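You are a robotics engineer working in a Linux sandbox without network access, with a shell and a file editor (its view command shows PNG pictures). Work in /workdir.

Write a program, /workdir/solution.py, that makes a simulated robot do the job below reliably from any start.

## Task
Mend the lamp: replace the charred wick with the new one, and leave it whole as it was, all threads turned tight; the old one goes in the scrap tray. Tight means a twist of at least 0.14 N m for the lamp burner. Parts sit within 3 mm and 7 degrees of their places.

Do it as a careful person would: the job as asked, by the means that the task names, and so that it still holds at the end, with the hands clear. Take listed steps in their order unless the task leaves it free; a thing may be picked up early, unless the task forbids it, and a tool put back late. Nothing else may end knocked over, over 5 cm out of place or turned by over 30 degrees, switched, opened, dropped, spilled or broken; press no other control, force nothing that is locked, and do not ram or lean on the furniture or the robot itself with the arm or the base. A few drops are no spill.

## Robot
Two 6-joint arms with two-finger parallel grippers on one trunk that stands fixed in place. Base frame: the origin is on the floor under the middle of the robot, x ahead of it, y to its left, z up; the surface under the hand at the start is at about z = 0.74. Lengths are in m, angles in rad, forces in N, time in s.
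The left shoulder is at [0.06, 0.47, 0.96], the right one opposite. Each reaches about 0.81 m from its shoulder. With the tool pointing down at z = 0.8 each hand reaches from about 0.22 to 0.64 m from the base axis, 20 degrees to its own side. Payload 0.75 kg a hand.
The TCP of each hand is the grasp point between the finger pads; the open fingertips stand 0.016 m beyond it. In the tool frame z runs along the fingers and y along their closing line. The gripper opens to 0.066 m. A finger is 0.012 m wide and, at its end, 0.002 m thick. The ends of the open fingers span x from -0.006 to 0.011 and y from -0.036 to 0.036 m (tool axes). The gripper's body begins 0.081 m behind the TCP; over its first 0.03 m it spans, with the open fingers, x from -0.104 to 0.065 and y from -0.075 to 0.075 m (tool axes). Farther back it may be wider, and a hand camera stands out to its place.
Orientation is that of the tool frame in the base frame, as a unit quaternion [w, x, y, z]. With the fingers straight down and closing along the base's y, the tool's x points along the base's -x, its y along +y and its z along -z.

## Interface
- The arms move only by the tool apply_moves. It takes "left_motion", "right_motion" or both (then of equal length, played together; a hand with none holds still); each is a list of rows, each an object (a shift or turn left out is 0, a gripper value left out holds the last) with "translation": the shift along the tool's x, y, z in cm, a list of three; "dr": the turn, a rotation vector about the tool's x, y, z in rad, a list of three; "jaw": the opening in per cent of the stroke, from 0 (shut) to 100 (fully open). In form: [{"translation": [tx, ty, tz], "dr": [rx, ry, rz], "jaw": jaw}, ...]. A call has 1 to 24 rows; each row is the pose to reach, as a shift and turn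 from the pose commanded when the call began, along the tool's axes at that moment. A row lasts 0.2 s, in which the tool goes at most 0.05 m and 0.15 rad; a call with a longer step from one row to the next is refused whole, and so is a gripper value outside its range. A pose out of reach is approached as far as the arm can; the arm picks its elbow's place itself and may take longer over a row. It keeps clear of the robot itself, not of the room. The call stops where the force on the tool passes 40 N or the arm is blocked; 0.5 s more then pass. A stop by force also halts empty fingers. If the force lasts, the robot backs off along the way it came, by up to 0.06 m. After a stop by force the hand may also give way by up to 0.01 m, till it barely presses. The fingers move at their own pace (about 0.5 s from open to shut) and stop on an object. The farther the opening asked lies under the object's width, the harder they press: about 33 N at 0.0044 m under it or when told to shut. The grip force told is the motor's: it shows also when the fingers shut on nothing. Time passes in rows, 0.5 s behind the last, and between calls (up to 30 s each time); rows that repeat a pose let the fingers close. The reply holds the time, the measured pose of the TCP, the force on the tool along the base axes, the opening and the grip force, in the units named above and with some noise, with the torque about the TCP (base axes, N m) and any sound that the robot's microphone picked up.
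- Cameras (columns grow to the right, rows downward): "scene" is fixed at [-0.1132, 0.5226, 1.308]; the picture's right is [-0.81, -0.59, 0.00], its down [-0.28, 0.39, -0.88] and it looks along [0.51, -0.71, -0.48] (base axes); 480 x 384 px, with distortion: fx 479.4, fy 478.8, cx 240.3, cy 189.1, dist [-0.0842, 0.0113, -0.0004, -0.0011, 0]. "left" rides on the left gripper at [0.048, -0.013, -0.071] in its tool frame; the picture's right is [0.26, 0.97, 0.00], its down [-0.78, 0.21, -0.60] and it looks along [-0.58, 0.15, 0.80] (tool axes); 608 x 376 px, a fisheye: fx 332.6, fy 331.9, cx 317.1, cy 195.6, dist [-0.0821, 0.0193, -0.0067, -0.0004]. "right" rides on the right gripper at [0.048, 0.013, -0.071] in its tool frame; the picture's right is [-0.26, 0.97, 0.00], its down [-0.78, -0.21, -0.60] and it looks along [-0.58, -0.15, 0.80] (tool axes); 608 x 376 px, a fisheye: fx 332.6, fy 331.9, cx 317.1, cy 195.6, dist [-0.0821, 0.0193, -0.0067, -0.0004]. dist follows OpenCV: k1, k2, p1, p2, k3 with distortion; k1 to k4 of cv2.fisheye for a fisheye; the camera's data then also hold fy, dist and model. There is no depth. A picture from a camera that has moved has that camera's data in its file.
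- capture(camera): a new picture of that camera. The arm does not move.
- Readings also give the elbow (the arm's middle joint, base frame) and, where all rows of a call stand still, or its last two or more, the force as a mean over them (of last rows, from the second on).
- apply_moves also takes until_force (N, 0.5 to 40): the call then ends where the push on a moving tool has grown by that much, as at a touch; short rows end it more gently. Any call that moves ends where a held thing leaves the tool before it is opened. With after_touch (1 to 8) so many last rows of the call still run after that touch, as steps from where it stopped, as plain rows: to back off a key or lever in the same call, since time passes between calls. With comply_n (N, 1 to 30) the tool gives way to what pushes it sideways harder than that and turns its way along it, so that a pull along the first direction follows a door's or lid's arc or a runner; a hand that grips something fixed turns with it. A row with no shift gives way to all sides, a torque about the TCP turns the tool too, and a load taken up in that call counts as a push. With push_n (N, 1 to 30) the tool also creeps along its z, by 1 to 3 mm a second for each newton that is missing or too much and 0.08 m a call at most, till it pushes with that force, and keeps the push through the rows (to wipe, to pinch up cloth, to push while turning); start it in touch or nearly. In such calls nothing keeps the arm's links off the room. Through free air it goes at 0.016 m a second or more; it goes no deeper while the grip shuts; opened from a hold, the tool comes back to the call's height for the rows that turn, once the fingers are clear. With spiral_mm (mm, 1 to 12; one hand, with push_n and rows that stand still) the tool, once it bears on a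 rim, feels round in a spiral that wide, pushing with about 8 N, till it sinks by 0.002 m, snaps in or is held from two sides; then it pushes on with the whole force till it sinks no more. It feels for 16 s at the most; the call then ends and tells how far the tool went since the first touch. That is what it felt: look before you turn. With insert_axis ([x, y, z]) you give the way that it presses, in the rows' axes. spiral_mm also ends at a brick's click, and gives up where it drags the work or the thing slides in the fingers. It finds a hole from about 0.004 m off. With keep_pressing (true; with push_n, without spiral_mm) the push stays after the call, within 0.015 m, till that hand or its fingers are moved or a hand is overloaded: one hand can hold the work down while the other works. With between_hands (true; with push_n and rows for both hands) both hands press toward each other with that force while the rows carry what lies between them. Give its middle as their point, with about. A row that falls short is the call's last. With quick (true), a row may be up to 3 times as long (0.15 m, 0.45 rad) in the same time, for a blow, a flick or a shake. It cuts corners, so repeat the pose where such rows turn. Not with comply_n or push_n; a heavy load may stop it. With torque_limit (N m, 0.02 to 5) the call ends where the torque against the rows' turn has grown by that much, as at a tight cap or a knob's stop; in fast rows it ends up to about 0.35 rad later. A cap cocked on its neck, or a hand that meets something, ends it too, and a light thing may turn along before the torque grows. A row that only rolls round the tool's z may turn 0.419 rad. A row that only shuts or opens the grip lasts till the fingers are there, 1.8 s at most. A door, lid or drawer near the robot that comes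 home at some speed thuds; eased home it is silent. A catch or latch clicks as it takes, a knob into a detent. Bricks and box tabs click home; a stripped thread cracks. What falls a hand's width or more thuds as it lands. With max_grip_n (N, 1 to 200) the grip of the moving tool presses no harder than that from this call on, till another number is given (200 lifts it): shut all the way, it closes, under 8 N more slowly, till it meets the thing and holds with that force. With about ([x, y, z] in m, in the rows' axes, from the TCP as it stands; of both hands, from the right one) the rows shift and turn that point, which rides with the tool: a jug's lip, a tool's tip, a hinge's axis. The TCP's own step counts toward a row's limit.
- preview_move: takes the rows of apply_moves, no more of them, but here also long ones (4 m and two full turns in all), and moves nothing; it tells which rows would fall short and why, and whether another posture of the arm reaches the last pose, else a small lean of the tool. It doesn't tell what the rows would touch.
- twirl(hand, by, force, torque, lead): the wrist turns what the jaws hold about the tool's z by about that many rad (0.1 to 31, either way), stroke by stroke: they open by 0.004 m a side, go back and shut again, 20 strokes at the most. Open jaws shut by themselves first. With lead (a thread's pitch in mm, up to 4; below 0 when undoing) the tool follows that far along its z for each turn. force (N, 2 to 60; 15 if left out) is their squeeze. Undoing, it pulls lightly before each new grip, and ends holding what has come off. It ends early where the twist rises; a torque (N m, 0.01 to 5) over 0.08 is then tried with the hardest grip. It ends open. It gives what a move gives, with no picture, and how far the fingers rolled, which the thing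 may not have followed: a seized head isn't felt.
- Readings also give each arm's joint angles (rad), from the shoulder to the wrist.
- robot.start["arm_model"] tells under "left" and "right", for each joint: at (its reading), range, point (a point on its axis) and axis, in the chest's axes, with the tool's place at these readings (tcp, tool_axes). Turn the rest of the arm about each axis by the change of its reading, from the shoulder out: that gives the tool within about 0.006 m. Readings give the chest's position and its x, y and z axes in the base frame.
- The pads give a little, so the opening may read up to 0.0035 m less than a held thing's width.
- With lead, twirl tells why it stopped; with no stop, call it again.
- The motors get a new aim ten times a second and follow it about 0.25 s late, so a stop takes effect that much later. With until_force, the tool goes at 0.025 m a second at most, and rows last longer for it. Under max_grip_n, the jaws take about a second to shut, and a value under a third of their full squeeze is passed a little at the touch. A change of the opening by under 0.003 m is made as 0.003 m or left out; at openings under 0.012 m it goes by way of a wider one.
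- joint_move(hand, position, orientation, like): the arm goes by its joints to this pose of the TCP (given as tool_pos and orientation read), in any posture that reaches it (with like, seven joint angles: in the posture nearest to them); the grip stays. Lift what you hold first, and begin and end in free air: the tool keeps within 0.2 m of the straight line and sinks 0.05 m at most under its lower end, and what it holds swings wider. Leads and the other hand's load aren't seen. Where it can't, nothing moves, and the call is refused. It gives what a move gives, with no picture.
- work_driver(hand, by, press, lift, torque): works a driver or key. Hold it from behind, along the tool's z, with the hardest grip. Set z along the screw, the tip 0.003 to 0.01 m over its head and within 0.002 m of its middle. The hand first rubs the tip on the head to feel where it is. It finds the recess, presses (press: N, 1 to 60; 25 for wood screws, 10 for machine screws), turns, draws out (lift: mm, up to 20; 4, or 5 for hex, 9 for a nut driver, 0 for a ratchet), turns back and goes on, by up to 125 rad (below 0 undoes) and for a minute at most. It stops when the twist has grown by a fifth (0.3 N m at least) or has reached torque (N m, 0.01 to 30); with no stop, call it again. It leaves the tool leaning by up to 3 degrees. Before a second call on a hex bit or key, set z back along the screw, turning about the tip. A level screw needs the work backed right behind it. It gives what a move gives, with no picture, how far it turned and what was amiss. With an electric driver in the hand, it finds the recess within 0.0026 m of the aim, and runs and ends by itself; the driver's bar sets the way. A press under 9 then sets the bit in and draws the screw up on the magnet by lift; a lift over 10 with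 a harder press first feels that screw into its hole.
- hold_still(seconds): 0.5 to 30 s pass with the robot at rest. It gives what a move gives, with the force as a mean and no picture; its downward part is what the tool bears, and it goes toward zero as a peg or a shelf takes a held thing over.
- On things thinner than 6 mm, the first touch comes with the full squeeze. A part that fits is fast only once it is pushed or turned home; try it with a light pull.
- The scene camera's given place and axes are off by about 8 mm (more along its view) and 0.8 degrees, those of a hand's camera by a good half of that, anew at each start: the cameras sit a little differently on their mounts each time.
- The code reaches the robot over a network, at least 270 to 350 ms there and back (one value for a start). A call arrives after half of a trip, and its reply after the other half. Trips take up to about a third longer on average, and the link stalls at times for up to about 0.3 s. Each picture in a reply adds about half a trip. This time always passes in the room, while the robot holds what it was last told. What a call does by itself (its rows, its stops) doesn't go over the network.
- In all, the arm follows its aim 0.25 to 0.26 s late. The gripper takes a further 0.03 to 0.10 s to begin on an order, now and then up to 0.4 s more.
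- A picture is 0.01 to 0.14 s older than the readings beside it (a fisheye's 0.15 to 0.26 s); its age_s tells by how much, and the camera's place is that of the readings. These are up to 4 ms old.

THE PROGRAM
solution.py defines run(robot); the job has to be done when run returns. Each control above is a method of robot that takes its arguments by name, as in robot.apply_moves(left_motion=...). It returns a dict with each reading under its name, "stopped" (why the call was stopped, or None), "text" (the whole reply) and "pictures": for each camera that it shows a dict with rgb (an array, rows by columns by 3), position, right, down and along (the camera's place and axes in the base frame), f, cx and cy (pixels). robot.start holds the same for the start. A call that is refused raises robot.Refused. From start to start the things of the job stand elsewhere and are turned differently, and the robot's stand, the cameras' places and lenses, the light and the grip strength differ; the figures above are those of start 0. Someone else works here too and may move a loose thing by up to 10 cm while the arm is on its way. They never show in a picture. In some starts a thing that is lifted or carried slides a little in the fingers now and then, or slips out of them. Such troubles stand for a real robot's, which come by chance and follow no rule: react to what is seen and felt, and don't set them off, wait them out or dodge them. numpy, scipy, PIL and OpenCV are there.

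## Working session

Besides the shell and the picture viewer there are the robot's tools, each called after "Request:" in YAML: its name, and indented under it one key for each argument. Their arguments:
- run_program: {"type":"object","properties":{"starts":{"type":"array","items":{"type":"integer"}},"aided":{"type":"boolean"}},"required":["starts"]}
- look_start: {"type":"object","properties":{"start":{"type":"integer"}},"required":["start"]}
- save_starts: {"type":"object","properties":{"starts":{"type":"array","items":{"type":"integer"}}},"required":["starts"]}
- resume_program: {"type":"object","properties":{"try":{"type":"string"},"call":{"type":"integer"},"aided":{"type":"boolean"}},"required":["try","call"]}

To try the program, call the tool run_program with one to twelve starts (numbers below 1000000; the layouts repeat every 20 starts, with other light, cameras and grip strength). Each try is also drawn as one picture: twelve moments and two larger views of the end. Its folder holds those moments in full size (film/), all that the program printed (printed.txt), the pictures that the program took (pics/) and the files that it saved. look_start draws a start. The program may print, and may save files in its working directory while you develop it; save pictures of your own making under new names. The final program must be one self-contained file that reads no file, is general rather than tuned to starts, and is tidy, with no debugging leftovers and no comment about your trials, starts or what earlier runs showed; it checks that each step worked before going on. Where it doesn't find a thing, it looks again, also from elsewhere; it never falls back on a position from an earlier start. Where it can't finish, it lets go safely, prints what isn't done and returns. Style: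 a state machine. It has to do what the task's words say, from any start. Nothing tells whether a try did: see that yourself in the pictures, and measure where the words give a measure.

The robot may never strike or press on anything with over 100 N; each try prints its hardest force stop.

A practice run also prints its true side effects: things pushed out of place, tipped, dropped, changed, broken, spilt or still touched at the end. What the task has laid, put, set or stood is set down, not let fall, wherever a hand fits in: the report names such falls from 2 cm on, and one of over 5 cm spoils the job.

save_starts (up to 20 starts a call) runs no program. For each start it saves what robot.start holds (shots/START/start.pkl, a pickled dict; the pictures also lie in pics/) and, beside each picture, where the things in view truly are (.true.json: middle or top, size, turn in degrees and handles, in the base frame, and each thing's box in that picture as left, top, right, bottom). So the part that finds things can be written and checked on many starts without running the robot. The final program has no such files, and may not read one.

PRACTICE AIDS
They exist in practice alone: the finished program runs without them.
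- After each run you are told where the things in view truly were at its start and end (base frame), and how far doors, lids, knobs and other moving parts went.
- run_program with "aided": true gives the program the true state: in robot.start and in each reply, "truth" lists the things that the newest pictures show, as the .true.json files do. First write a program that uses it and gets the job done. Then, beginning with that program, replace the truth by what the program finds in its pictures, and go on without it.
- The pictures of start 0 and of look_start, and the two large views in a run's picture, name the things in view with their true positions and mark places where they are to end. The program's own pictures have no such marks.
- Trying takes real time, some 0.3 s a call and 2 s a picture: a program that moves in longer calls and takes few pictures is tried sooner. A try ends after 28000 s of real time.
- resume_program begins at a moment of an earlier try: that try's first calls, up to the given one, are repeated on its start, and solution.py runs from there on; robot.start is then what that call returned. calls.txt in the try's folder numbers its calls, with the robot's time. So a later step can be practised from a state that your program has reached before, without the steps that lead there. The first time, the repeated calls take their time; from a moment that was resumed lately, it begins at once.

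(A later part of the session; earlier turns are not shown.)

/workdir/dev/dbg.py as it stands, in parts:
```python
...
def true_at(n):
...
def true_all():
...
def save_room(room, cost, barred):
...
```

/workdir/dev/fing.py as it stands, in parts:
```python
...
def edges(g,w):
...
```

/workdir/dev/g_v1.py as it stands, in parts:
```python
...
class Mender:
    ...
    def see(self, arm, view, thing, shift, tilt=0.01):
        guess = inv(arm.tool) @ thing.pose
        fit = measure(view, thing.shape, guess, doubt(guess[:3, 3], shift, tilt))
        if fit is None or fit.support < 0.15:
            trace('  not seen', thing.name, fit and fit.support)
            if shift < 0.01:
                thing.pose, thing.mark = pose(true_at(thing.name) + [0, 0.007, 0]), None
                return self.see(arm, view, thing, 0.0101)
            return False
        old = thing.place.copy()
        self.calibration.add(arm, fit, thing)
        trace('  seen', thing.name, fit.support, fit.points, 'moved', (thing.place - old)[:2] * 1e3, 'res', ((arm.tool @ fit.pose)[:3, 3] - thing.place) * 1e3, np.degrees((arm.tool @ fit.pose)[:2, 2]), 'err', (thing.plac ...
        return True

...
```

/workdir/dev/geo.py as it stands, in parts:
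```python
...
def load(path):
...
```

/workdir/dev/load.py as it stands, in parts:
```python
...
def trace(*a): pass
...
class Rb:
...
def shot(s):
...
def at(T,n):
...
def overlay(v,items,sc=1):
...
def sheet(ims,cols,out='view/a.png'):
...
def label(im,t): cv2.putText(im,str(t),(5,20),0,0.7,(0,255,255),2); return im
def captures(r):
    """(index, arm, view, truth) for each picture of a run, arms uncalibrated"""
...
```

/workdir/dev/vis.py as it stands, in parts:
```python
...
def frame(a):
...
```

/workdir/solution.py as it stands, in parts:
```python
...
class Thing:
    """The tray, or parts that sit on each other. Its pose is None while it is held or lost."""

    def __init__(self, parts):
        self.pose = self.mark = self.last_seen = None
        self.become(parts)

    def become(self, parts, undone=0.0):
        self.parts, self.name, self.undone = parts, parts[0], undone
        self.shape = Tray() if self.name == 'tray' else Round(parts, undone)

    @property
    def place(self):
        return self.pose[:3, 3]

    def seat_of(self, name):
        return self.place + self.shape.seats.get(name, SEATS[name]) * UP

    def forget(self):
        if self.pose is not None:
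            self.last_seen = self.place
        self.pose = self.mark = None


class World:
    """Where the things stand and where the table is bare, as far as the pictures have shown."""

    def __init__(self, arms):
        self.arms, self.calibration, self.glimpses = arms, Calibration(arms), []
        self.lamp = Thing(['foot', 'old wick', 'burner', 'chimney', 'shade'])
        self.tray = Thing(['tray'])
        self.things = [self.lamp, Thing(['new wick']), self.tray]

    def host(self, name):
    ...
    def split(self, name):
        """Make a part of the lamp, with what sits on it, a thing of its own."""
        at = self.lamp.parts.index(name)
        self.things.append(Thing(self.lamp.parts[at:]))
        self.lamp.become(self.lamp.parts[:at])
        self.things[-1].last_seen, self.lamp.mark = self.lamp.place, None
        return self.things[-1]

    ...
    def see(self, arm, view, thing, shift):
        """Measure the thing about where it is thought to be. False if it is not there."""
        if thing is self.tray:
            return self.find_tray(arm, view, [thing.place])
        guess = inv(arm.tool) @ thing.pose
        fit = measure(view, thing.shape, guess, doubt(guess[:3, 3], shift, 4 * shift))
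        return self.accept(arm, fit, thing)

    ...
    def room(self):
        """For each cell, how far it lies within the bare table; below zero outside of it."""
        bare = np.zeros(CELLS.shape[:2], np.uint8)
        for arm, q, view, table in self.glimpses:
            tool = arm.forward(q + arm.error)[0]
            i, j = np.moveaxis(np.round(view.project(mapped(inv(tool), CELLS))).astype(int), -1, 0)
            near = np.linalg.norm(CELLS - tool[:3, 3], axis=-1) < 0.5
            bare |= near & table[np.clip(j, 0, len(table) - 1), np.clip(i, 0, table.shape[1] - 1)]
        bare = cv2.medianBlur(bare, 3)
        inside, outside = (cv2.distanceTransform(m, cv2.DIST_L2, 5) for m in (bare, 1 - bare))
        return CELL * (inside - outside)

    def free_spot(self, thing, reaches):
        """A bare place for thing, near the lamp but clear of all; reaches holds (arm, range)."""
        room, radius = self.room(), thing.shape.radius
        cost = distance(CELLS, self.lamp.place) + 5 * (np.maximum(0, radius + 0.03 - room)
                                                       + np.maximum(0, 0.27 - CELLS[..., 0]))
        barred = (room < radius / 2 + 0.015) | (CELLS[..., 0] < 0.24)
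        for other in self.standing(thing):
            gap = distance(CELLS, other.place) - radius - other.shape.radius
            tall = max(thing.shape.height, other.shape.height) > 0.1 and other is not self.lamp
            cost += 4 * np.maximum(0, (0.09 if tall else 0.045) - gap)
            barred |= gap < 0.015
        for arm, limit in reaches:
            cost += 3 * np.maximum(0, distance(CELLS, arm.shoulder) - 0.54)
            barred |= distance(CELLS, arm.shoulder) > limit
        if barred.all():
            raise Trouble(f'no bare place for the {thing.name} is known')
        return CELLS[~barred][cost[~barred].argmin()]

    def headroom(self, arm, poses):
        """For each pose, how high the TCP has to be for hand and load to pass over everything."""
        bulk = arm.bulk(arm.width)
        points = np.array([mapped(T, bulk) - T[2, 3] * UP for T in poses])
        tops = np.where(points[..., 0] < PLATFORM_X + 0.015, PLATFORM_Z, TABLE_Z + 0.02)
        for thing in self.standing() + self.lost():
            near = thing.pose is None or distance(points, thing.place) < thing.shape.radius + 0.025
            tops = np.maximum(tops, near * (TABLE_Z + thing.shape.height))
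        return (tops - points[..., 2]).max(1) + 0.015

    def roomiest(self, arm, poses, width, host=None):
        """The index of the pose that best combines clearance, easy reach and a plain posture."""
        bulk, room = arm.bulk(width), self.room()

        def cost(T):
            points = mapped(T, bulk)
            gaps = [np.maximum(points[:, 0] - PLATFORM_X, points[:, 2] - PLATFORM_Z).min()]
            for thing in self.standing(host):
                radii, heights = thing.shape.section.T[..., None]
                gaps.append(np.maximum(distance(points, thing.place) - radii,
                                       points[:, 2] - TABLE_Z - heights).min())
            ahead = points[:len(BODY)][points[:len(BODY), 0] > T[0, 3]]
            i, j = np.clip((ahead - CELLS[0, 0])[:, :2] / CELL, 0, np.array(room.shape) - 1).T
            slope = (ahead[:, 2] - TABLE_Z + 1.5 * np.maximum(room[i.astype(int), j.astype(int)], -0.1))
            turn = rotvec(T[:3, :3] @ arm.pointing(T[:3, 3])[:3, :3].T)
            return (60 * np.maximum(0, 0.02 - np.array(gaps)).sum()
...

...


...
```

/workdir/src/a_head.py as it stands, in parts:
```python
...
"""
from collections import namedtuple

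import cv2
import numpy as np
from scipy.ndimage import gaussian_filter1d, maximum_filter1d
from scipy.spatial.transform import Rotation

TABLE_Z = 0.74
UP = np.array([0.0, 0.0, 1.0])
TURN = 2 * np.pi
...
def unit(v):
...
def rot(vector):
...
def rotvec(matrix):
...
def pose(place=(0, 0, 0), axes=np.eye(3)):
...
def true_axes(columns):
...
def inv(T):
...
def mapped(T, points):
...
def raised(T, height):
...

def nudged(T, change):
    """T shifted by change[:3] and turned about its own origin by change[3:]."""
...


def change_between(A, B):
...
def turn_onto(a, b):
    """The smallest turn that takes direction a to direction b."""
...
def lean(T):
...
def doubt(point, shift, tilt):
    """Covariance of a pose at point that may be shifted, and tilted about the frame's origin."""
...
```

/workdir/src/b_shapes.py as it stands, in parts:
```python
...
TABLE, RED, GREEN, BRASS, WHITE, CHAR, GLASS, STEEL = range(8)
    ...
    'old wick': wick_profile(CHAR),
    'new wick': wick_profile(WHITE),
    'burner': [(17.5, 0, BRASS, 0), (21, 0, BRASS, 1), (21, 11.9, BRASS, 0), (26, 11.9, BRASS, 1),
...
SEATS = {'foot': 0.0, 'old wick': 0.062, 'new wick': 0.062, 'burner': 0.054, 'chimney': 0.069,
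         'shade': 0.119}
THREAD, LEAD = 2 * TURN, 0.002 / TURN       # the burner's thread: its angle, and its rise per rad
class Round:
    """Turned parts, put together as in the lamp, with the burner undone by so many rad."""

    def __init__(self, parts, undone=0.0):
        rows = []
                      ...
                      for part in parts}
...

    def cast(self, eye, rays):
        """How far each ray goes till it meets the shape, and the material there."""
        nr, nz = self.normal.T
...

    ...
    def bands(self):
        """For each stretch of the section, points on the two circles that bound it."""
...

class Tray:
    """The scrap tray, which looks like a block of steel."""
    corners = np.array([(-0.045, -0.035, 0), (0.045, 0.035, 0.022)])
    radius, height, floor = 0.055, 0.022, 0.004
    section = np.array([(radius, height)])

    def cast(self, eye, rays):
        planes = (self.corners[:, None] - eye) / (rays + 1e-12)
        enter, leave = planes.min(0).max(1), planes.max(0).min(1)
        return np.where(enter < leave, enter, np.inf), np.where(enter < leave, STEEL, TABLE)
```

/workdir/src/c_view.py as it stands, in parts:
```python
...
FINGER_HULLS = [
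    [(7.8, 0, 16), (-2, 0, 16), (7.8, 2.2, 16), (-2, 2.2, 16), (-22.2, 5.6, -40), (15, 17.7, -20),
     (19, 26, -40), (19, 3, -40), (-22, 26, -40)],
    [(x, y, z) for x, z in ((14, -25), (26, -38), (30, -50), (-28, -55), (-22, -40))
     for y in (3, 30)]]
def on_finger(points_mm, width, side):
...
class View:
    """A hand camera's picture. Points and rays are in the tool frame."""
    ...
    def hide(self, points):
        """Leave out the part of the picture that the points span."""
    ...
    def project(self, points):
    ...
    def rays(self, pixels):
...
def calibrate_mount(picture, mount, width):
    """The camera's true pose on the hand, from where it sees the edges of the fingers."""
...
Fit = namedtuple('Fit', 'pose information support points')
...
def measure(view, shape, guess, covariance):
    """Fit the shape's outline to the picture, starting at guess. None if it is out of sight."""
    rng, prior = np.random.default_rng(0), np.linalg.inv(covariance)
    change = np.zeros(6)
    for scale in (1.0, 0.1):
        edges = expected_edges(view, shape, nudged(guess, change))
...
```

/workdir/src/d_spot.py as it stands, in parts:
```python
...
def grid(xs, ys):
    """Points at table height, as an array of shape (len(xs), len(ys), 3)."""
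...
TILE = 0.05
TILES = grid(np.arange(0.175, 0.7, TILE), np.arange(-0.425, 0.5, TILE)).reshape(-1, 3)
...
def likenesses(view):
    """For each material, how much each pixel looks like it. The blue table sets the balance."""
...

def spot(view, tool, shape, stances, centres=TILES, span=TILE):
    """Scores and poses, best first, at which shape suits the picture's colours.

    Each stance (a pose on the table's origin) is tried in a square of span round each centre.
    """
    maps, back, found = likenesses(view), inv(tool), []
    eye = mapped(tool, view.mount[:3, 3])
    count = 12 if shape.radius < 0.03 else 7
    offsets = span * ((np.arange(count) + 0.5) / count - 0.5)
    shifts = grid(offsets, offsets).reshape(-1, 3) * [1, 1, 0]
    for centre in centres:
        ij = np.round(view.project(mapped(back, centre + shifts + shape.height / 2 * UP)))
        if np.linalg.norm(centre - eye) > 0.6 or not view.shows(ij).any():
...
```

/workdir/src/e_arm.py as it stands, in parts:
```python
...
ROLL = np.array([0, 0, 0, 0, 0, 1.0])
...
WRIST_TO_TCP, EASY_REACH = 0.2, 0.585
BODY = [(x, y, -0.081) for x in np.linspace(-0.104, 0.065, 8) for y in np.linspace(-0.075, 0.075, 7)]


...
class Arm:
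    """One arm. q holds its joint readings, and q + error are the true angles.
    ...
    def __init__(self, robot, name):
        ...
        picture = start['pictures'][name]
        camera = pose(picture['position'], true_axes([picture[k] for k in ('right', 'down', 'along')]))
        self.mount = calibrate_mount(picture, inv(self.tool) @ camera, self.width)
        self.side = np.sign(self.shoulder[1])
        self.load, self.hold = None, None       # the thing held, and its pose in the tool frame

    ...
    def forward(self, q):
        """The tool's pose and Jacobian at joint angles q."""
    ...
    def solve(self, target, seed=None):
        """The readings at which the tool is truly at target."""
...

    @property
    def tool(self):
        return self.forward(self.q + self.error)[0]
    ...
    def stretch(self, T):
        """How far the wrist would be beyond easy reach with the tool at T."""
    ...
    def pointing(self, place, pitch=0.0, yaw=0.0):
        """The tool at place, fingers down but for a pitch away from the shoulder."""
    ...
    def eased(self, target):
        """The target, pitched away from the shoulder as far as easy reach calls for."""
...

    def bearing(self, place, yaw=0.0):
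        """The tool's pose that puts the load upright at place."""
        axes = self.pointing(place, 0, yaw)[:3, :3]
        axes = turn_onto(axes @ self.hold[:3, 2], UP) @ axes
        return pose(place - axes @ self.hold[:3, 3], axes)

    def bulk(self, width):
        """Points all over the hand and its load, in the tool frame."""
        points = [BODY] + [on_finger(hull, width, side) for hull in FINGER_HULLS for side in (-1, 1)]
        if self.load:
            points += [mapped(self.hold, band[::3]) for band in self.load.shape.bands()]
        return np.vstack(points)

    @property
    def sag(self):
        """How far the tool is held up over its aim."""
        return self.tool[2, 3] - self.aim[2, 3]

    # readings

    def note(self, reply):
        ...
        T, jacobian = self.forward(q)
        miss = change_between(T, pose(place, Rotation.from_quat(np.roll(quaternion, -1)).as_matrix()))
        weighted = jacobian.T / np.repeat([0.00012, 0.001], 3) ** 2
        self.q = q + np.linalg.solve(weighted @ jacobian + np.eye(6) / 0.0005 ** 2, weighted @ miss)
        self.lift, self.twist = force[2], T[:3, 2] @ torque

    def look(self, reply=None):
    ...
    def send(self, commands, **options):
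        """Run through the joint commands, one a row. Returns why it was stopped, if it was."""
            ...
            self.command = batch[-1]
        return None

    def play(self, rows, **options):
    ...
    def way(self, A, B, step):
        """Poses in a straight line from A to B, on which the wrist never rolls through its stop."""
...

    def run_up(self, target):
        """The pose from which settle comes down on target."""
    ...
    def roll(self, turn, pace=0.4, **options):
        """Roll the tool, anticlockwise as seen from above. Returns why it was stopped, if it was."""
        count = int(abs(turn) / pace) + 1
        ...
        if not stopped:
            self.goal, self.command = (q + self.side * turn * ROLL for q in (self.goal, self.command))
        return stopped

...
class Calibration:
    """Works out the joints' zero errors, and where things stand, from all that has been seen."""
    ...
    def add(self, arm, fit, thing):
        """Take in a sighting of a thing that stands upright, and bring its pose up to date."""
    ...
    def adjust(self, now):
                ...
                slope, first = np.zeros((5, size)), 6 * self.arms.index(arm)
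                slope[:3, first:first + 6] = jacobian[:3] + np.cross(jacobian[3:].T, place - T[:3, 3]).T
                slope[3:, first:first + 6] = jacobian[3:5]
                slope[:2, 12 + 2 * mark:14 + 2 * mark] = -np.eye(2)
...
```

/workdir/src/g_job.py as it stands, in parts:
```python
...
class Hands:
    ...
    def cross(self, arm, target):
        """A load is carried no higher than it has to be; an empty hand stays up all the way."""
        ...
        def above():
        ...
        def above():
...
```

```bash
cd /workdir && cp -r src dev/src_v2 && python3 - <<'EOF'
import re
def sub(f,a,b,cnt=1):
    s=open(f).read(); assert s.count(a)>=1,(f,a); open(f,'w').write(s.replace(a,b,cnt))
sub('src/a_head.py',"from collections import namedtuple\n","from collections import namedtuple\nfrom contextlib import suppress\n")
sub('src/a_head.py',"from scipy.spatial.transform import Rotation","from scipy.spatial import ConvexHull\nfrom scipy.spatial.transform import Rotation")
sub('src/a_head.py','''def nudged(T, change):''','''def spun(T, turn):
    """T turned about the vertical through its own origin."""
    return pose(T[:3, 3], rot(turn * UP) @ T[:3, :3])


def nudged(T, change):''')
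f='src/b_shapes.py'
sub(f,'''    def cast(self, eye, rays):
        """How far each ray goes till''','''    def stances(self, toppled):
        """Poses in which the shape rests on the origin, in a list for each way that it can."""
        ways, middle = [[pose()]], self.height / 2
        corners = np.vstack([self.start, self.start * [-1, 1]]) - (0, middle)
        hull = ConvexHull(corners)
        for (nr, nz, depth), ends in zip(hull.equations, corners[hull.simplices]):
            along = ends @ (-nz, nr)
            if toppled and nr > -1e-6 and nz > -0.99 and along.min() < 0.004 > -along.max():
                T = pose(-depth * UP, rot([0, np.arctan2(nr, -nz), 0]))
                turns = np.arange(12 if nr > 0.01 else 1) * TURN / 12
                ways.append([spun(T, turn) @ pose(-middle * UP) for turn in turns])
        return ways

    def cast(self, eye, rays):
        """How far each ray goes till''')
s=open(f).read(); s=s[:s.index('class Tray:')]+'''class Tray:
    """The scrap tray. Its walls mirror the table, so it shows only as its opening."""
    half, corner = np.array([0.045, 0.035]), 0.008
    radius, height, floor = 0.055, 0.022, 0.004
    section = np.array([(radius, height)])

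    def stances(self, toppled):
        return [[spun(pose(), turn) for turn in np.arange(8) * np.pi / 8]]

    def cast(self, eye, rays):
        reach = (self.height - eye[2]) / rays[:, 2]
        hit = (reach > 0) & (np.abs(eye[:2] + reach[:, None] * rays[:, :2]) < self.half).all(1)
        return np.where(hit, reach, np.inf), np.where(hit, STEEL, TABLE)

    def outline(self, eye, step):
        points, tangents = [], []
        for (along, out), (length, width) in zip((np.eye(3)[:2], np.eye(3)[1::-1]),
                                                 (self.half, self.half[::-1])):
            for x in np.arange(self.corner - length, length - self.corner, step):
                points += [x * along + side * width * out + self.height * UP for side in (-1, 1)]
                tangents += [along, along]
        return np.array(points), np.array(tangents)
'''
open(f,'w').write(s)
EOF
cat > dev/s4.py <<'EOF'
exec(open('dev/load.py').read())
for p in (['old wick'],['burner'],['chimney','shade']):
    print(p,[(round(np.degrees(lean(w[0]))),len(w),(w[0][:3,3]*1e3).round(1)) for w in Round(p).stances(True)])
ims=[]; sh=Tray()
def test(tag,a,v,T):
    F=spot(v,a.tool,sh,sh.stances(0)[0]); out=tag; tr=at(T,'tray')
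    if tr is None: return
    good=[f for f in F if np.linalg.norm((f[1][:3,3]-tr)[:2])<0.05][:1]; bad=[f for f in F if np.linalg.norm((f[1][:3,3]-tr)[:2])>0.08][:2]
    for k,(sc,P) in enumerate(good+bad):
        spin=np.r_[0,0,0,UP@a.tool[:3,:3]]
        m=measure(v,sh,inv(a.tool)@P,doubt(0*UP,.006,.05)+0.15**2*np.outer(spin,spin))
        out+=' | %s %.2f/%.2f'%('G' if k<len(good) else 'b',sc,m.support if m else -1)
        if k<len(good) and m:
            Q=a.tool@m.pose; out+=' n%d err %s yaw %.0f'%(m.points,((Q[:3,3]-tr)*1e3).round(0),(np.degrees(np.arctan2(Q[1,0],Q[0,0]))-T['scrap tray']['yaw']+90)%180-90)
            c=v.project(mapped(m.pose,np.array([0,0,.022]))).astype(int); im=cv2.copyMakeBorder(overlay(v,[(sh,m.pose)]),200,200,200,200,0); x,y=np.clip(c,-100,[700,470])+200
            ims.append(label(im[y-80:y+80,x-100:x+100].copy(),tag[-8:]))
    print(out,flush=True)
for r,idx in (('016_start8',(4,7,11,166,179)),('016_start15',(7,11,310,323)),('016_start16',(133,145)),('016_start1',(4,132,145))):
    for i,a,v,T in captures(r):
        if i in idx: test(f'{r[4:]} {i}',a,v,T)
for s in range(20):
    st,T=shot(s)
    for h in ('left','right'):
        a=Arm(Rb(st),h); test(f'{s} {h[0]}',a,View(st['pictures'][h],a.mount,a.width),T)
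sheet(ims,8)
EOF
python3 dev/s4.py
```

```text
['old wick'] [(0, 1, array([0., 0., 0.])), (180, 1, array([ 0.,  0., 32.])), (97, 12, array([-15.9,   0. ,  14.3]))]
['burner'] [(0, 1, array([0., 0., 0.])), (90, 12, array([-16.5,   0. ,  26. ])), (180, 1, array([ 0.,  0., 33.])), (67, 12, array([-15.2,   0. ,  19.4]))]
['chimney', 'shade'] [(0, 1, array([0., 0., 0.])), (180, 1, array([  0.,   0., 126.])), (120, 12, array([-54.7,   0. ,  77.3])), (53, 12, array([-50.6,   0. ,  17.7]))]
start8 4 | G 0.98/0.65 n62 err [ 2. -1.  3.] yaw -0 | b 0.60/0.33 | b 0.59/0.38
start8 7 | G 0.93/0.70 n70 err [-0.  1.  1.] yaw -0 | b 0.56/0.04 | b 0.54/0.02
start8 11 | G 0.96/0.59 n64 err [-4. -3.  2.] yaw -5 | b 0.53/0.05 | b 0.53/0.08
start8 166 | G 0.96/0.81 n132 err [ 1.  0. -3.] yaw -0 | b 0.51/0.21 | b 0.51/0.14
start8 179 | G 0.97/0.73 n122 err [ 1.  1. -2.] yaw -1 | b 0.56/0.06 | b 0.55/0.09
start15 7 | G 0.94/0.67 n76 err [ 5. -7.  1.] yaw -2 | b 0.64/0.06 | b 0.62/0.06
start15 11 | G 0.90/0.30 n64 err [ 1.  6. -6.] yaw -5 | b 0.72/0.05 | b 0.71/0.03
start15 310 | G 0.94/0.78 n128 err [ 0. -3. -1.] yaw -2 | b 0.70/0.09 | b 0.69/0.07
start15 323 | G 0.90/0.73 n124 err [ 1. -5. -2.] yaw -2 | b 0.69/0.06 | b 0.69/0.06
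start16 133 | G 0.79/0.73 n124 err [ -7. -13.  -2.] yaw 2 | b 0.54/0.36 | b 0.54/0.40
start16 145 | G 0.92/0.65 n126 err [ -7. -12.  -2.] yaw 2 | b 0.52/0.23 | b 0.50/0.23
start1 4 | G 0.87/0.69 n59 err [-6. 11.  2.] yaw -4 | b 0.55/0.06 | b 0.54/0.07
start1 132 | G 0.70/0.13 n115 err [-1. 12. -9.] yaw 68 | b 0.57/0.02 | b 0.57/0.14
start1 145 | G 0.87/0.78 n113 err [-6.  4. -5.] yaw -3 | b 0.50/0.03 | b 0.50/0.07
0 l | G 0.43/0.03 n36 err [40. 17.  1.] yaw 58 | b 0.51/0.01 | b 0.51/0.06
0 r | G 0.95/0.88 n72 err [ 9. 12.  1.] yaw -2 | b 0.59/0.11 | b 0.57/0.11
1 l | G 0.63/0.25 n47 err [-7. 18.  9.] yaw 2 | b 0.62/0.03 | b 0.62/0.02
1 r | G 0.92/0.78 n80 err [-5. 12. -2.] yaw -3 | b 0.52/0.06 | b 0.52/0.04
2 l | b 0.56/0.13 | b 0.54/0.09
2 r | G 0.94/0.75 n72 err [16. 26.  3.] yaw 3 | b 0.55/0.03 | b 0.54/0.05
3 l | G 0.93/0.56 n58 err [-1.  6.  0.] yaw 2 | b 0.55/0.01 | b 0.54/0.02
3 r | G 0.92/0.77 n86 err [ 4. -2. -2.] yaw 3 | b 0.52/0.01 | b 0.52/0.06
4 l | G 0.52/-1.00 | b 0.54/0.03 | b 0.52/0.04
4 r | G 0.99/0.63 n64 err [-15.   4.  -1.] yaw -3 | b 0.57/0.04 | b 0.57/0.05
5 l | G 0.78/0.33 n62 err [-12. -12.  -3.] yaw -88 | b 0.52/0.02 | b 0.52/-1.00
5 r | G 0.76/0.74 n57 err [  2. -15.  -2.] yaw 3 | b 0.58/0.07 | b 0.58/0.07
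6 l | G 0.67/0.03 n52 err [ 22. -31.   3.] yaw -66 | b 0.61/0.03 | b 0.61/0.02
6 r | G 0.67/0.19 n52 err [ 0.  1. -7.] yaw -89 | b 0.56/0.04 | b 0.55/0.03
7 l | G 0.39/-1.00 | b 0.61/0.02 | b 0.60/0.05
7 r | G 0.81/0.52 n48 err [-22.  17.  -0.] yaw 2 | b 0.57/0.03 | b 0.57/0.05
8 l | G 0.70/0.06 n36 err [-14. -12.   4.] yaw 46 | b 0.58/0.03 | b 0.58/0.05
8 r | G 0.83/0.21 n63 err [  4. -11.  -0.] yaw -88 | b 0.57/0.04 | b 0.57/0.06
9 l | G 0.77/0.16 n51 err [-13. -25.   0.] yaw 84 | b 0.64/0.03 | b 0.64/0.02
9 r | G 0.88/0.87 n84 err [ -7. -12.  -1.] yaw -1 | b 0.56/0.09 | b 0.56/0.09
10 l | G 0.87/0.80 n64 err [14. 14. -1.] yaw 1 | b 0.52/0.02 | b 0.48/0.01
10 r | G 0.85/0.71 n69 err [-9.  1. -3.] yaw -2 | b 0.57/0.05 | b 0.55/0.06
11 l | G 0.43/-1.00 | b 0.59/0.05 | b 0.58/0.01
11 r | G 0.94/0.63 n84 err [  7. -19.  -0.] yaw 1 | b 0.54/0.15 | b 0.53/0.08
12 l | G 0.48/0.03 n41 err [-33.  12.   2.] yaw 58 | b 0.53/0.05 | b 0.52/0.07
12 r | G 0.88/0.71 n80 err [-12.   6.  -2.] yaw -2 | b 0.45/0.01 | b 0.45/0.01
13 l | b 0.62/0.03 | b 0.61/0.05
13 r | G 0.94/0.79 n66 err [-10.   6.  -2.] yaw -3 | b 0.56/0.07 | b 0.56/0.06
14 l | G 0.35/-1.00 | b 0.63/0.04 | b 0.62/0.06
14 r | G 0.57/0.01 n79 err [ 50. -14.  -0.] yaw -60 | b 0.56/0.07 | b 0.55/0.05
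15 l | G 0.75/0.10 n42 err [-11.   3.   1.] yaw -62 | b 0.50/0.08 | b 0.49/0.05
15 r | G 0.94/0.72 n80 err [ 3. -5.  1.] yaw -2 | b 0.63/0.06 | b 0.63/0.05
16 l | G 0.59/0.52 n58 err [ 10. -21.   3.] yaw 2 | b 0.50/-1.00 | b 0.49/-1.00
16 r | G 0.95/0.76 n72 err [  6. -17.  -1.] yaw 1 | b 0.56/0.06 | b 0.56/0.03
17 l | G 0.97/0.58 n52 err [ 6. 22.  0.] yaw -0 | b 0.45/-1.00 | b 0.44/-1.00
17 r | G 1.00/0.80 n84 err [-17.  10.  -5.] yaw 3 | b 0.45/0.01 | b 0.45/0.00
18 l | G 0.47/0.02 n45 err [47.  1. -0.] yaw -60 | b 0.51/0.06 | b 0.50/0.02
18 r | G 0.76/0.80 n63 err [-2.  2. -2.] yaw 2 | b 0.56/0.09 | b 0.55/0.09
19 l | b 0.51/0.03 | b 0.50/0.14
19 r | G 0.96/0.67 n78 err [ 8. 20. -2.] yaw 2 | b 0.59/0.04 | b 0.58/0.11
```

View /workdir/view/a.png

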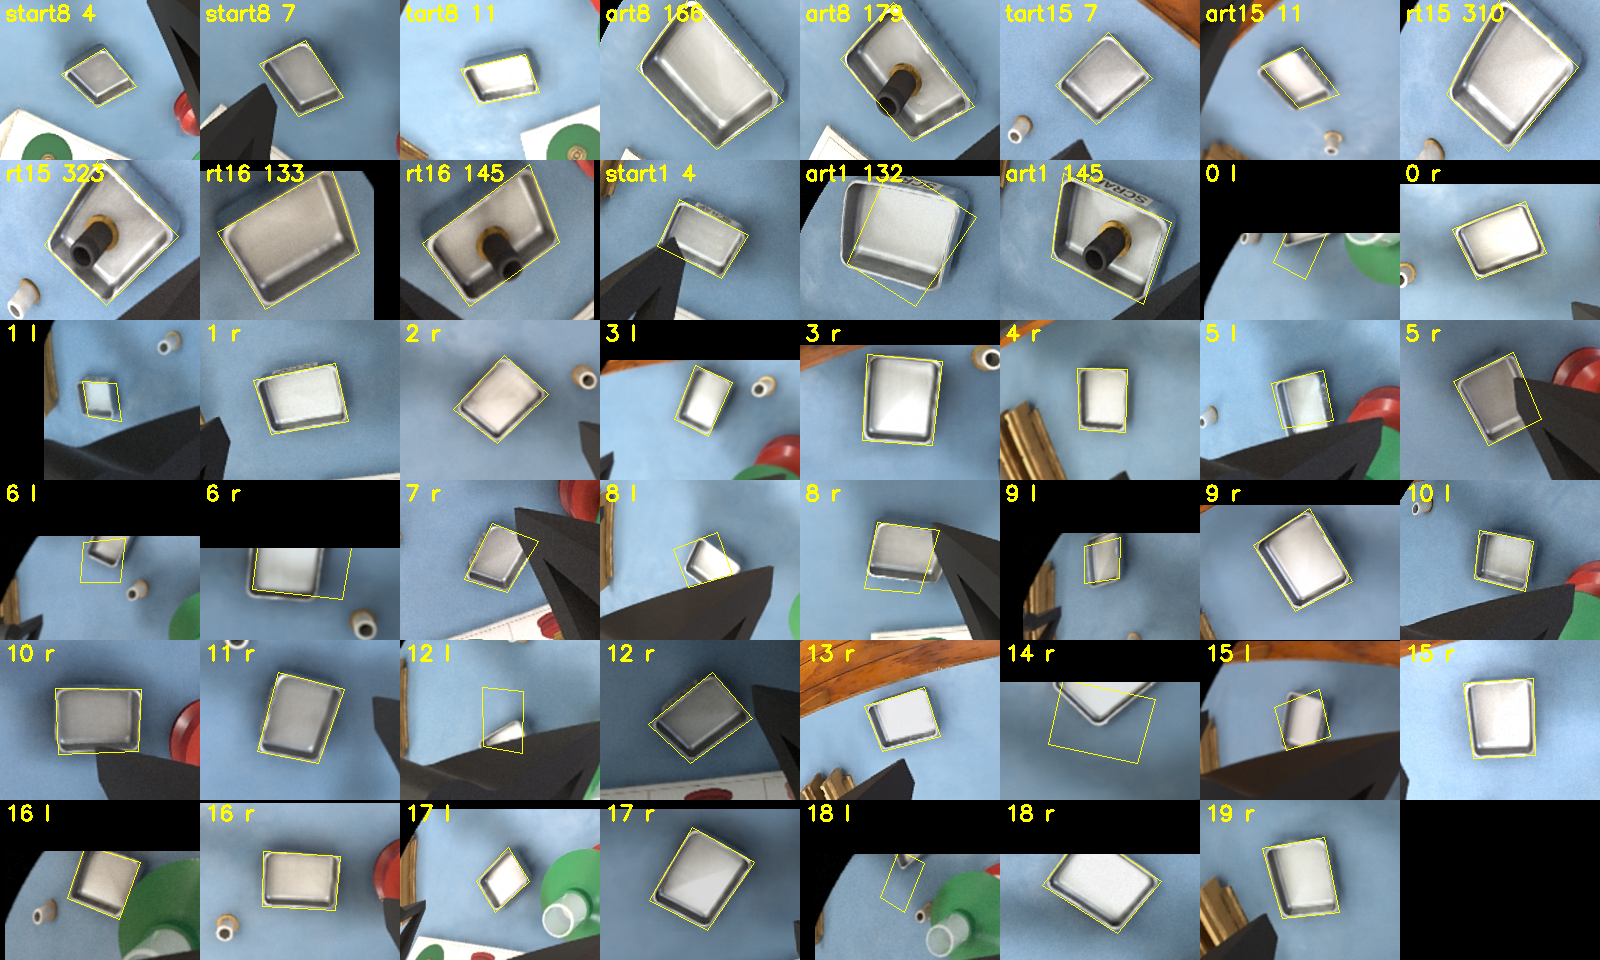

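```bash
cd /workdir && python3 - <<'EOF'
def sub(f,a,b,cnt=1):
    s=open(f).read(); assert s.count(a)>=1,(f,a); open(f,'w').write(s.replace(a,b,cnt))
f='src/b_shapes.py'
sub(f,'''    """Turned parts, put together as in the lamp, with the burner undone by so many rad."""
''','''    """Turned parts, put together as in the lamp, with the burner undone by so many rad."""
    sure = 0.23                     # support of a fit from which on the shape counts as seen
''')
sub(f,"    radius, height, floor = 0.055, 0.022, 0.004\n","    radius, height, floor, sure = 0.055, 0.022, 0.004, 0.45\n")
sub(f,'''    def cast(self, eye, rays):
        """How far each ray goes till''','''    def span(self, T):
        """The heights of the shape's lowest and highest point at pose T."""
        r, z = self.section.T * [[np.sin(lean(T))], [np.cos(lean(T))]]
        return T[2, 3] + (z - r).min(), T[2, 3] + (z + r).max()

    def cast(self, eye, rays):
        """How far each ray goes till''')

f='src/d_spot.py'
sub(f,'''def spot(view, tool, shape, stances, centres=TILES, span=TILE):
    """Scores and poses, best first, at which shape suits the picture's colours.

    Each stance (a pose on the table's origin) is tried in a square of span round each centre.
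    """
    maps, back, found = likenesses(view), inv(tool), []
    eye = mapped(tool, view.mount[:3, 3])
    count = 12 if shape.radius < 0.03 else 7
    offsets = span * ((np.arange(count) + 0.5) / count - 0.5)
    shifts = grid(offsets, offsets).reshape(-1, 3) * [1, 1, 0]
    for centre in centres:
''','''def spot(view, maps, tool, shape, stances):
    """Scores and poses, best first, at which shape suits the maps of the picture's colours.

    Each stance (a pose on the origin) is tried all over each tile of the table.
    """
    back, eye, found = inv(tool), mapped(tool, view.mount[:3, 3]), []
    count = 12 if shape.radius < 0.03 else 7
    offsets = TILE * ((np.arange(count) + 0.5) / count - 0.5)
    shifts = grid(offsets, offsets).reshape(-1, 3) * [1, 1, 0]
    for centre in TILES:
''')

f='src/e_arm.py'
sub(f,'''BODY = [(x, y, -0.081) for x in np.linspace(-0.104, 0.065, 8) for y in np.linspace(-0.075, 0.075, 7)]
''','''MAX_TILT = 0.75                     # at which the hand's body still clears the table
BODY = [(x, y, z) for x in np.linspace(-0.104, 0.065, 8) for y in np.linspace(-0.075, 0.075, 7)
        for z in (-0.081, -0.111)]
''')
sub(f,'''        camera = pose(picture['position'], true_axes([picture[k] for k in ('right', 'down', 'along')]))
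        self.mount = calibrate_mount(picture, inv(self.tool) @ camera, self.width)
''','''        axes = true_axes([picture[key] for key in ('right', 'down', 'along')])
        mount = inv(self.tool) @ pose(picture['position'], axes)
        self.mount = calibrate_mount(picture, mount, self.width)
''')
s=open(f).read()
a=s.index('    def bearing('); b=s.index('    @property\n    def sag')
s=s[:a]+'''    def bearing(self, place, yaw=0.0):
        """The tool's pose that has the load stand on place, as upright as the hand can hold it."""
        axes = self.pointing(place, 0, yaw)[:3, :3]
        turn = rotvec(turn_onto(axes @ self.hold[:3, 2], UP))
        T = pose(axes=rot(unit(turn) * min(np.linalg.norm(turn), MAX_TILT)) @ axes)
        return pose(place - np.r_[(T @ self.hold)[:2, 3], self.underside(T)]) @ T

    def underside(self, T):
        """The height of the load's lowest point with the tool at T."""
        return self.load.shape.span(T @ self.hold)[0]

    def bulk(self, width):
        """Points all over the hand and its load, in the tool frame."""
        points = [BODY] + [on_finger(h, width, side) for h in FINGER_HULLS for side in (-1, 1)]
        if self.load:
            points += [mapped(self.hold, band[::3]) for band in self.load.shape.bands()]
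        return np.vstack(points)

'''+s[b:]
open(f,'w').write(s)
sub(f,'''        miss = change_between(T, pose(place, Rotation.from_quat(np.roll(quaternion, -1)).as_matrix()))
''','''        axes = Rotation.from_quat(np.roll(quaternion, -1)).as_matrix()
        miss = change_between(T, pose(place, axes))
''')
sub(f,"        self.lift, self.twist = force[2], T[:3, 2] @ torque\n","        self.twist = T[:3, 2] @ torque\n        self.lift = force[2]  #DBG\n")
sub(f,'''    def run_up(self, target):''','''    def relax(self):
        """Take the lead out of the command, so that the hand stays put when it is jolted."""
        self.goal = self.q
        self.send([self.goal + self.bias])

    def run_up(self, target):''')
sub(f,'''        """Roll the tool, anticlockwise as seen from above. Returns why it was stopped, if it was."""''','''        """Roll the tool, anticlockwise from above. Returns why it was stopped, if it was."""''')
sub(f,'''            self.goal, self.command = (q + self.side * turn * ROLL for q in (self.goal, self.command))
''','''            change = self.side * turn * ROLL
            self.goal, self.command = self.goal + change, self.command + change
''')
sub(f,'''                slope[:3, first:first + 6] = jacobian[:3] + np.cross(jacobian[3:].T, place - T[:3, 3]).T
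''','''                swing = np.cross(jacobian[3:].T, place - T[:3, 3]).T
                slope[:3, first:first + 6] = jacobian[:3] + swing
''')
sub(f,'''    @property
    def tool(self):''','''    def reaches(self, target):
        """Whether the joints can follow the way from pointing down to target."""
        q = self.goal
        with suppress(Trouble):
            down = self.eased(self.pointing(target[:3, 3]))
            for T in [down] + self.way(down, target, 0.03)[::-4][::-1]:
                q = self.solve(T, q)
            return bool(np.all(np.abs(q - self.limits.T) > 0.06))
        return False

    @property
    def tool(self):''')
EOF
cat > src/f_world.py <<'EOF'


# ---------------------------------------------------------------- what is on the table

CELL = 0.005
CELLS = grid(np.arange(0.1, 0.75, CELL), np.arange(-0.5, 0.5, CELL))
PLATFORM_X, PLATFORM_Z = 0.175, 0.82        # the front upper edge of the robot's own trunk
SEAT_GAP, SEAT_TILT = 0.003, np.radians(7)  # how closely a part has to sit in its place


def distance(points, place):
    return np.linalg.norm(points[..., :2] - place[:2], axis=-1)


def fit_near(arm, view, shape, T, shift, tilt=0.0):
    """Measure the shape near pose T; it may be off by about shift, spun, and tilted by tilt."""
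    guess, spin = inv(arm.tool) @ T, np.r_[0, 0, 0, 25 * shift * arm.tool[2, :3]]
    covariance = (doubt(guess[:3, 3], shift, min(4 * shift, 0.032)) + doubt(0 * UP, 0, tilt)
                  + np.outer(spin, spin))
    return measure(view, shape, guess, covariance)


class Thing:
    """The tray, or parts that sit on each other. Its pose is None while it is held or lost."""

    def __init__(self, parts):
        self.pose = self.mark = self.last_seen = None
        self.fallen = False                 # it does not stand upright on the table or the tray
        self.become(parts)

    def become(self, parts, undone=0.0):
        self.parts, self.name, self.undone = parts, parts[0], undone
        self.shape = Tray() if self.name == 'tray' else Round(parts, undone)

    @property
    def place(self):
        return self.pose[:3, 3]

    @property
    def top(self):
        """How far it stands out over the table."""
        return self.shape.span(self.pose)[1] - TABLE_Z if self.fallen else self.shape.height

    def seat_of(self, name, over=0.0):
        """The middle of a part's underside, or the point so far along the axis from there."""
        return mapped(self.pose, (self.shape.seats.get(name, SEATS[name]) + over) * UP)

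    def forget(self):
        if self.pose is not None:
            self.last_seen = self.place
        self.pose, self.mark, self.fallen = None, None, False


class World:
    """Where the things stand and where the table is bare, as far as the pictures have shown."""

    def __init__(self, arms):
        self.arms, self.calibration, self.glimpses = arms, Calibration(arms), []
        self.lamp = Thing(['foot', 'old wick', 'burner', 'chimney', 'shade'])
        self.tray = Thing(['tray'])
        self.things = [self.lamp, Thing(['new wick']), self.tray]

    def host(self, name):
        return next((thing for thing in self.things if name in thing.parts), None)

    def standing(self, but=None):
        return [thing for thing in self.things if thing.pose is not None and thing is not but]

    def lost(self):
        loads = [arm.load for arm in self.arms]
        return [thing for thing in self.things if thing.pose is None and thing not in loads]

    def scrapped(self, thing):
        """Whether thing is the old wick, and lies in the tray."""
        if not thing or thing.name != 'old wick' or thing.pose is None or self.tray.pose is None:
            return False
        middle = mapped(inv(self.tray.pose), thing.seat_of(thing.name, thing.shape.height / 2))
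        return bool(np.all(np.abs(middle[:2]) < Tray.half - 0.007))

    def split(self, name):
        """Make a part of the lamp, with what sits on it, a thing of its own."""
        at = self.lamp.parts.index(name)
        self.things.append(Thing(self.lamp.parts[at:]))
        self.lamp.become(self.lamp.parts[:at])
        self.things[-1].last_seen, self.lamp.mark = self.lamp.place, None
        return self.things[-1]

    def join(self, thing):
        self.things.remove(thing)
        self.lamp.become(self.lamp.parts + thing.parts, THREAD * (thing.name == 'burner'))

    # seeing

    def note_table(self, arm, view):
        self.glimpses.append((arm, arm.q, view, likenesses(view)[TABLE] > 0.5))

    def see(self, arm, view, thing, shift):
        """Measure the thing about where it is thought to be. False if it is not there."""
        fit = fit_near(arm, view, thing.shape, thing.pose, shift)
        return self.accept(arm, fit, thing)

    def accept(self, arm, fit, thing):
        if fit.support < thing.shape.sure:
            trace('  not seen', thing.name, fit.support)  #DBG
            return False
        old = thing.place.copy()  #DBG
        if thing.fallen:
            thing.pose = arm.tool @ fit.pose
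        else:
            thing.pose = spun(thing.pose, change_between(thing.pose, arm.tool @ fit.pose)[5])
            self.calibration.add(arm, fit, thing)
        trace('  seen', arm.name[0], thing.name, fit.support, fit.points, 'moved', (thing.place - old)[:2] * 1e3, 'res', ((arm.tool @ fit.pose)[:3, 3] - thing.place) * 1e3, np.degrees((arm.tool @ fit.pose)[:2, 2]), 'err', (thing.place - true_at(thing.name))[:2] * 1e3, 'mark', thing.mark)  #DBG
        return True

    def find(self, arm, view, thing, toppled=False, bar=0.62):
        """Search the whole picture for the thing, by its colours and then by its edges."""
        maps, shape, best = likenesses(view), thing.shape, None
        if toppled and self.tray.pose is not None and thing is not self.tray:
            maps[TABLE] = np.maximum(maps[TABLE], maps[STEEL] * self.tray_mask(arm, view))
        bar += shape.sure
        for stances in shape.stances(toppled and thing is not self.lamp):
            for score, T in spot(view, maps, arm.tool, shape, stances)[:3]:
                if score > 0.45:
                    fit = measure(view, shape, inv(arm.tool) @ T, doubt(0 * UP, 0.006, 0.08))
                    trace('  spotted', thing.name, round(np.degrees(lean(T))), score, fit.support, T[:2, 3] * 1e3, true_at(thing.name)[:2] * 1e3) if toppled or score + fit.support > bar else 0  #DBG
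                    if fit.support > shape.sure - 0.08 and score + fit.support > bar:
                        bar, best = score + fit.support, (T, fit)
        if best:
            thing.pose, thing.fallen = best[0], lean(best[0]) > 0.1
            thing.place[2] += Tray.floor * self.scrapped(thing)
            self.accept(arm, best[1], thing)

    def tray_mask(self, arm, view):
        rim = self.tray.shape.outline(None, CELL)[0]
        pixels = view.project(mapped(inv(arm.tool) @ self.tray.pose, rim))
        hull = cv2.convexHull(pixels.astype(np.int32))
        return cv2.fillConvexPoly(np.zeros_like(view.usable), hull, 1)

    def find_on_lamp(self, arm, view, thing):
        """See whether a part that has slipped has come to rest in its seat, or over it."""
        fits = [fit_near(arm, view, thing.shape, pose(self.lamp.seat_of(thing.name, over)),
                         0.004, 0.08) for over in (0, 0.012, 0.024)]
        fit = max(fits, key=lambda fit: fit.support)
        T = arm.tool @ fit.pose
        trace('  on lamp', thing.name, fit.support, (T[:3, 3] - self.lamp.seat_of(thing.name)) * 1e3, np.degrees(lean(T)), true_all())  #DBG
        if fit.support > thing.shape.sure + 0.04:
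            thing.pose, thing.fallen = T, True
            gap = np.linalg.norm(thing.place - self.lamp.seat_of(thing.name))
            if gap < 2 * SEAT_GAP + LEAD * THREAD * (thing.name == 'burner'):
                self.join(thing)

    def seated(self, arm, view, name):
        """Whether the picture shows the part in its place on the lamp, measured from the foot."""
        lamp = self.lamp
        shape = Round(lamp.parts[lamp.parts.index(name):])
        part = fit_near(arm, view, shape, pose(lamp.seat_of(name)), 0.002, 0.03)
        for band in shape.bands():
            view.hide(mapped(part.pose, band))
        foot = fit_near(arm, view, Round(['foot']), lamp.pose, 0.002)
        offset = inv(raised_along(foot.pose, lamp.shape.seats[name])) @ part.pose
        trace('  seating', name, part.support, foot.support, offset[:3, 3] * 1e3, np.degrees(lean(offset)), true_all())  #DBG
        return (part.support > shape.sure - 0.05 and lean(offset) < SEAT_TILT
                and np.linalg.norm(offset[:3, 3]) < SEAT_GAP)

    # room

    def room(self):
        """For each cell, how far it lies within the bare table; below zero outside of it."""
        bare = np.zeros(CELLS.shape[:2], np.uint8)
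        for arm, q, view, table in self.glimpses:
            tool = arm.forward(q + arm.error)[0]
            i, j = np.moveaxis(np.round(view.project(mapped(inv(tool), CELLS))).astype(int), -1, 0)
            near = np.linalg.norm(CELLS - tool[:3, 3], axis=-1) < 0.5
            bare |= near & table[np.clip(j, 0, len(table) - 1), np.clip(i, 0, table.shape[1] - 1)]
        bare = cv2.medianBlur(bare, 3)
        inside, outside = (cv2.distanceTransform(m, cv2.DIST_L2, 5) for m in (bare, 1 - bare))
        return CELL * (inside - outside)

    def free_spot(self, thing, reaches):
        """A bare place for thing, near the lamp but clear of all; reaches holds (arm, range)."""
        room, radius = self.room(), thing.shape.radius
        cost = distance(CELLS, self.lamp.place) + 5 * (np.maximum(0, radius + 0.03 - room)
                                                       + np.maximum(0, 0.27 - CELLS[..., 0]))
        barred = (room < radius / 2 + 0.015) | (CELLS[..., 0] < 0.24)
        for other in self.standing(thing):
            gap = distance(CELLS, other.place) - radius - other.shape.radius
            tall = max(thing.shape.height, other.shape.height) > 0.1 and other is not self.lamp
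            cost += 4 * np.maximum(0, (0.09 if tall else 0.045) - gap)
            barred |= gap < 0.015
        for arm, limit in reaches:
            cost += 3 * np.maximum(0, distance(CELLS, arm.shoulder) - 0.54)
            barred |= distance(CELLS, arm.shoulder) > limit
        barred.all() or save_room(room, cost, barred)  #DBG
        return None if barred.all() else CELLS[~barred][cost[~barred].argmin()]

    def headroom(self, arm, poses):
        """For each pose, how high the TCP has to be for hand and load to pass over everything."""
        bulk = arm.bulk(arm.width)
        points = np.array([mapped(T, bulk) - T[2, 3] * UP for T in poses])
        tops = np.where(points[..., 0] < PLATFORM_X + 0.015, PLATFORM_Z, TABLE_Z + 0.02)
        for thing in self.standing() + self.lost():
            reach = thing.shape.radius + 0.025 + thing.fallen * thing.shape.height
            near = thing.pose is None or distance(points, thing.place) < reach
            tops = np.maximum(tops, near * (TABLE_Z + thing.top))
        return (tops - points[..., 2]).max(1) + 0.015

    def roomiest(self, arm, poses, width, host=None, costs=0):
        """The index of the pose that best combines clearance, easy reach and a plain posture."""
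        bulk, room = arm.bulk(width), self.room()

        def cost(T):
            points = mapped(T, bulk)
            body = points[:len(BODY)]
            gaps = [np.maximum(points[:, 0] - PLATFORM_X, points[:, 2] - PLATFORM_Z).min(),
                    body[:, 2].min() - TABLE_Z + 0.005]
            for thing in self.standing(host):
                radii, heights = thing.shape.section.T[..., None]
                gaps.append(np.maximum(distance(points, thing.place) - radii,
                                       points[:, 2] - TABLE_Z - heights).min())
            ahead = body[body[:, 0] > T[0, 3]]
            cells = np.clip((ahead - CELLS[0, 0])[:, :2] / CELL, 0, np.array(room.shape) - 1)
            slope = ahead[:, 2] - TABLE_Z + 1.5 * np.maximum(room[tuple(cells.T.astype(int))], -0.1)
            turn = rotvec(T[:3, :3] @ arm.pointing(T[:3, 3])[:3, :3].T)
            return (60 * np.maximum(0, 0.02 - np.array(gaps)).sum()
                    + 10 * max(0, 0.02 - slope.min(initial=1))
                    + 100 * max(0, arm.stretch(raised(T, 0.05)))
                    + np.linalg.norm(turn * [1, 1, 0.5]))

        order = np.argsort(costs + np.array([cost(T) for T in poses]))
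        return next((i for i in order if arm.reaches(raised(poses[i], 0.05))), order[0])
EOF
python3 - <<'EOF'
def sub(f,a,b,cnt=1):
    s=open(f).read(); assert s.count(a)>=1,(f,a); open(f,'w').write(s.replace(a,b,cnt))
f='/workdir/src/f_world.py'
sub(f,"inv(raised_along(foot.pose, lamp.shape.seats[name])) @ part.pose","raised(inv(foot.pose) @ part.pose, -lamp.shape.seats[name])")
sub(f,"min(4 * shift, 0.032)","4 * shift")
f='/workdir/src/c_view.py'
sub(f,'''starting at guess. None if it is out of sight."""''','''starting at guess. Its support is 0 to 1."""''')
sub(f,"    change = np.zeros(6)\n    for scale in (1.0, 0.1):","    change, unseen = np.zeros(6), Fit(guess, None, 0.0, 0)\n    for scale in (1.0, 0.1):")
sub(f,"            return None\n","            return unseen\n",2)
EOF
```

```text
(no output)
```

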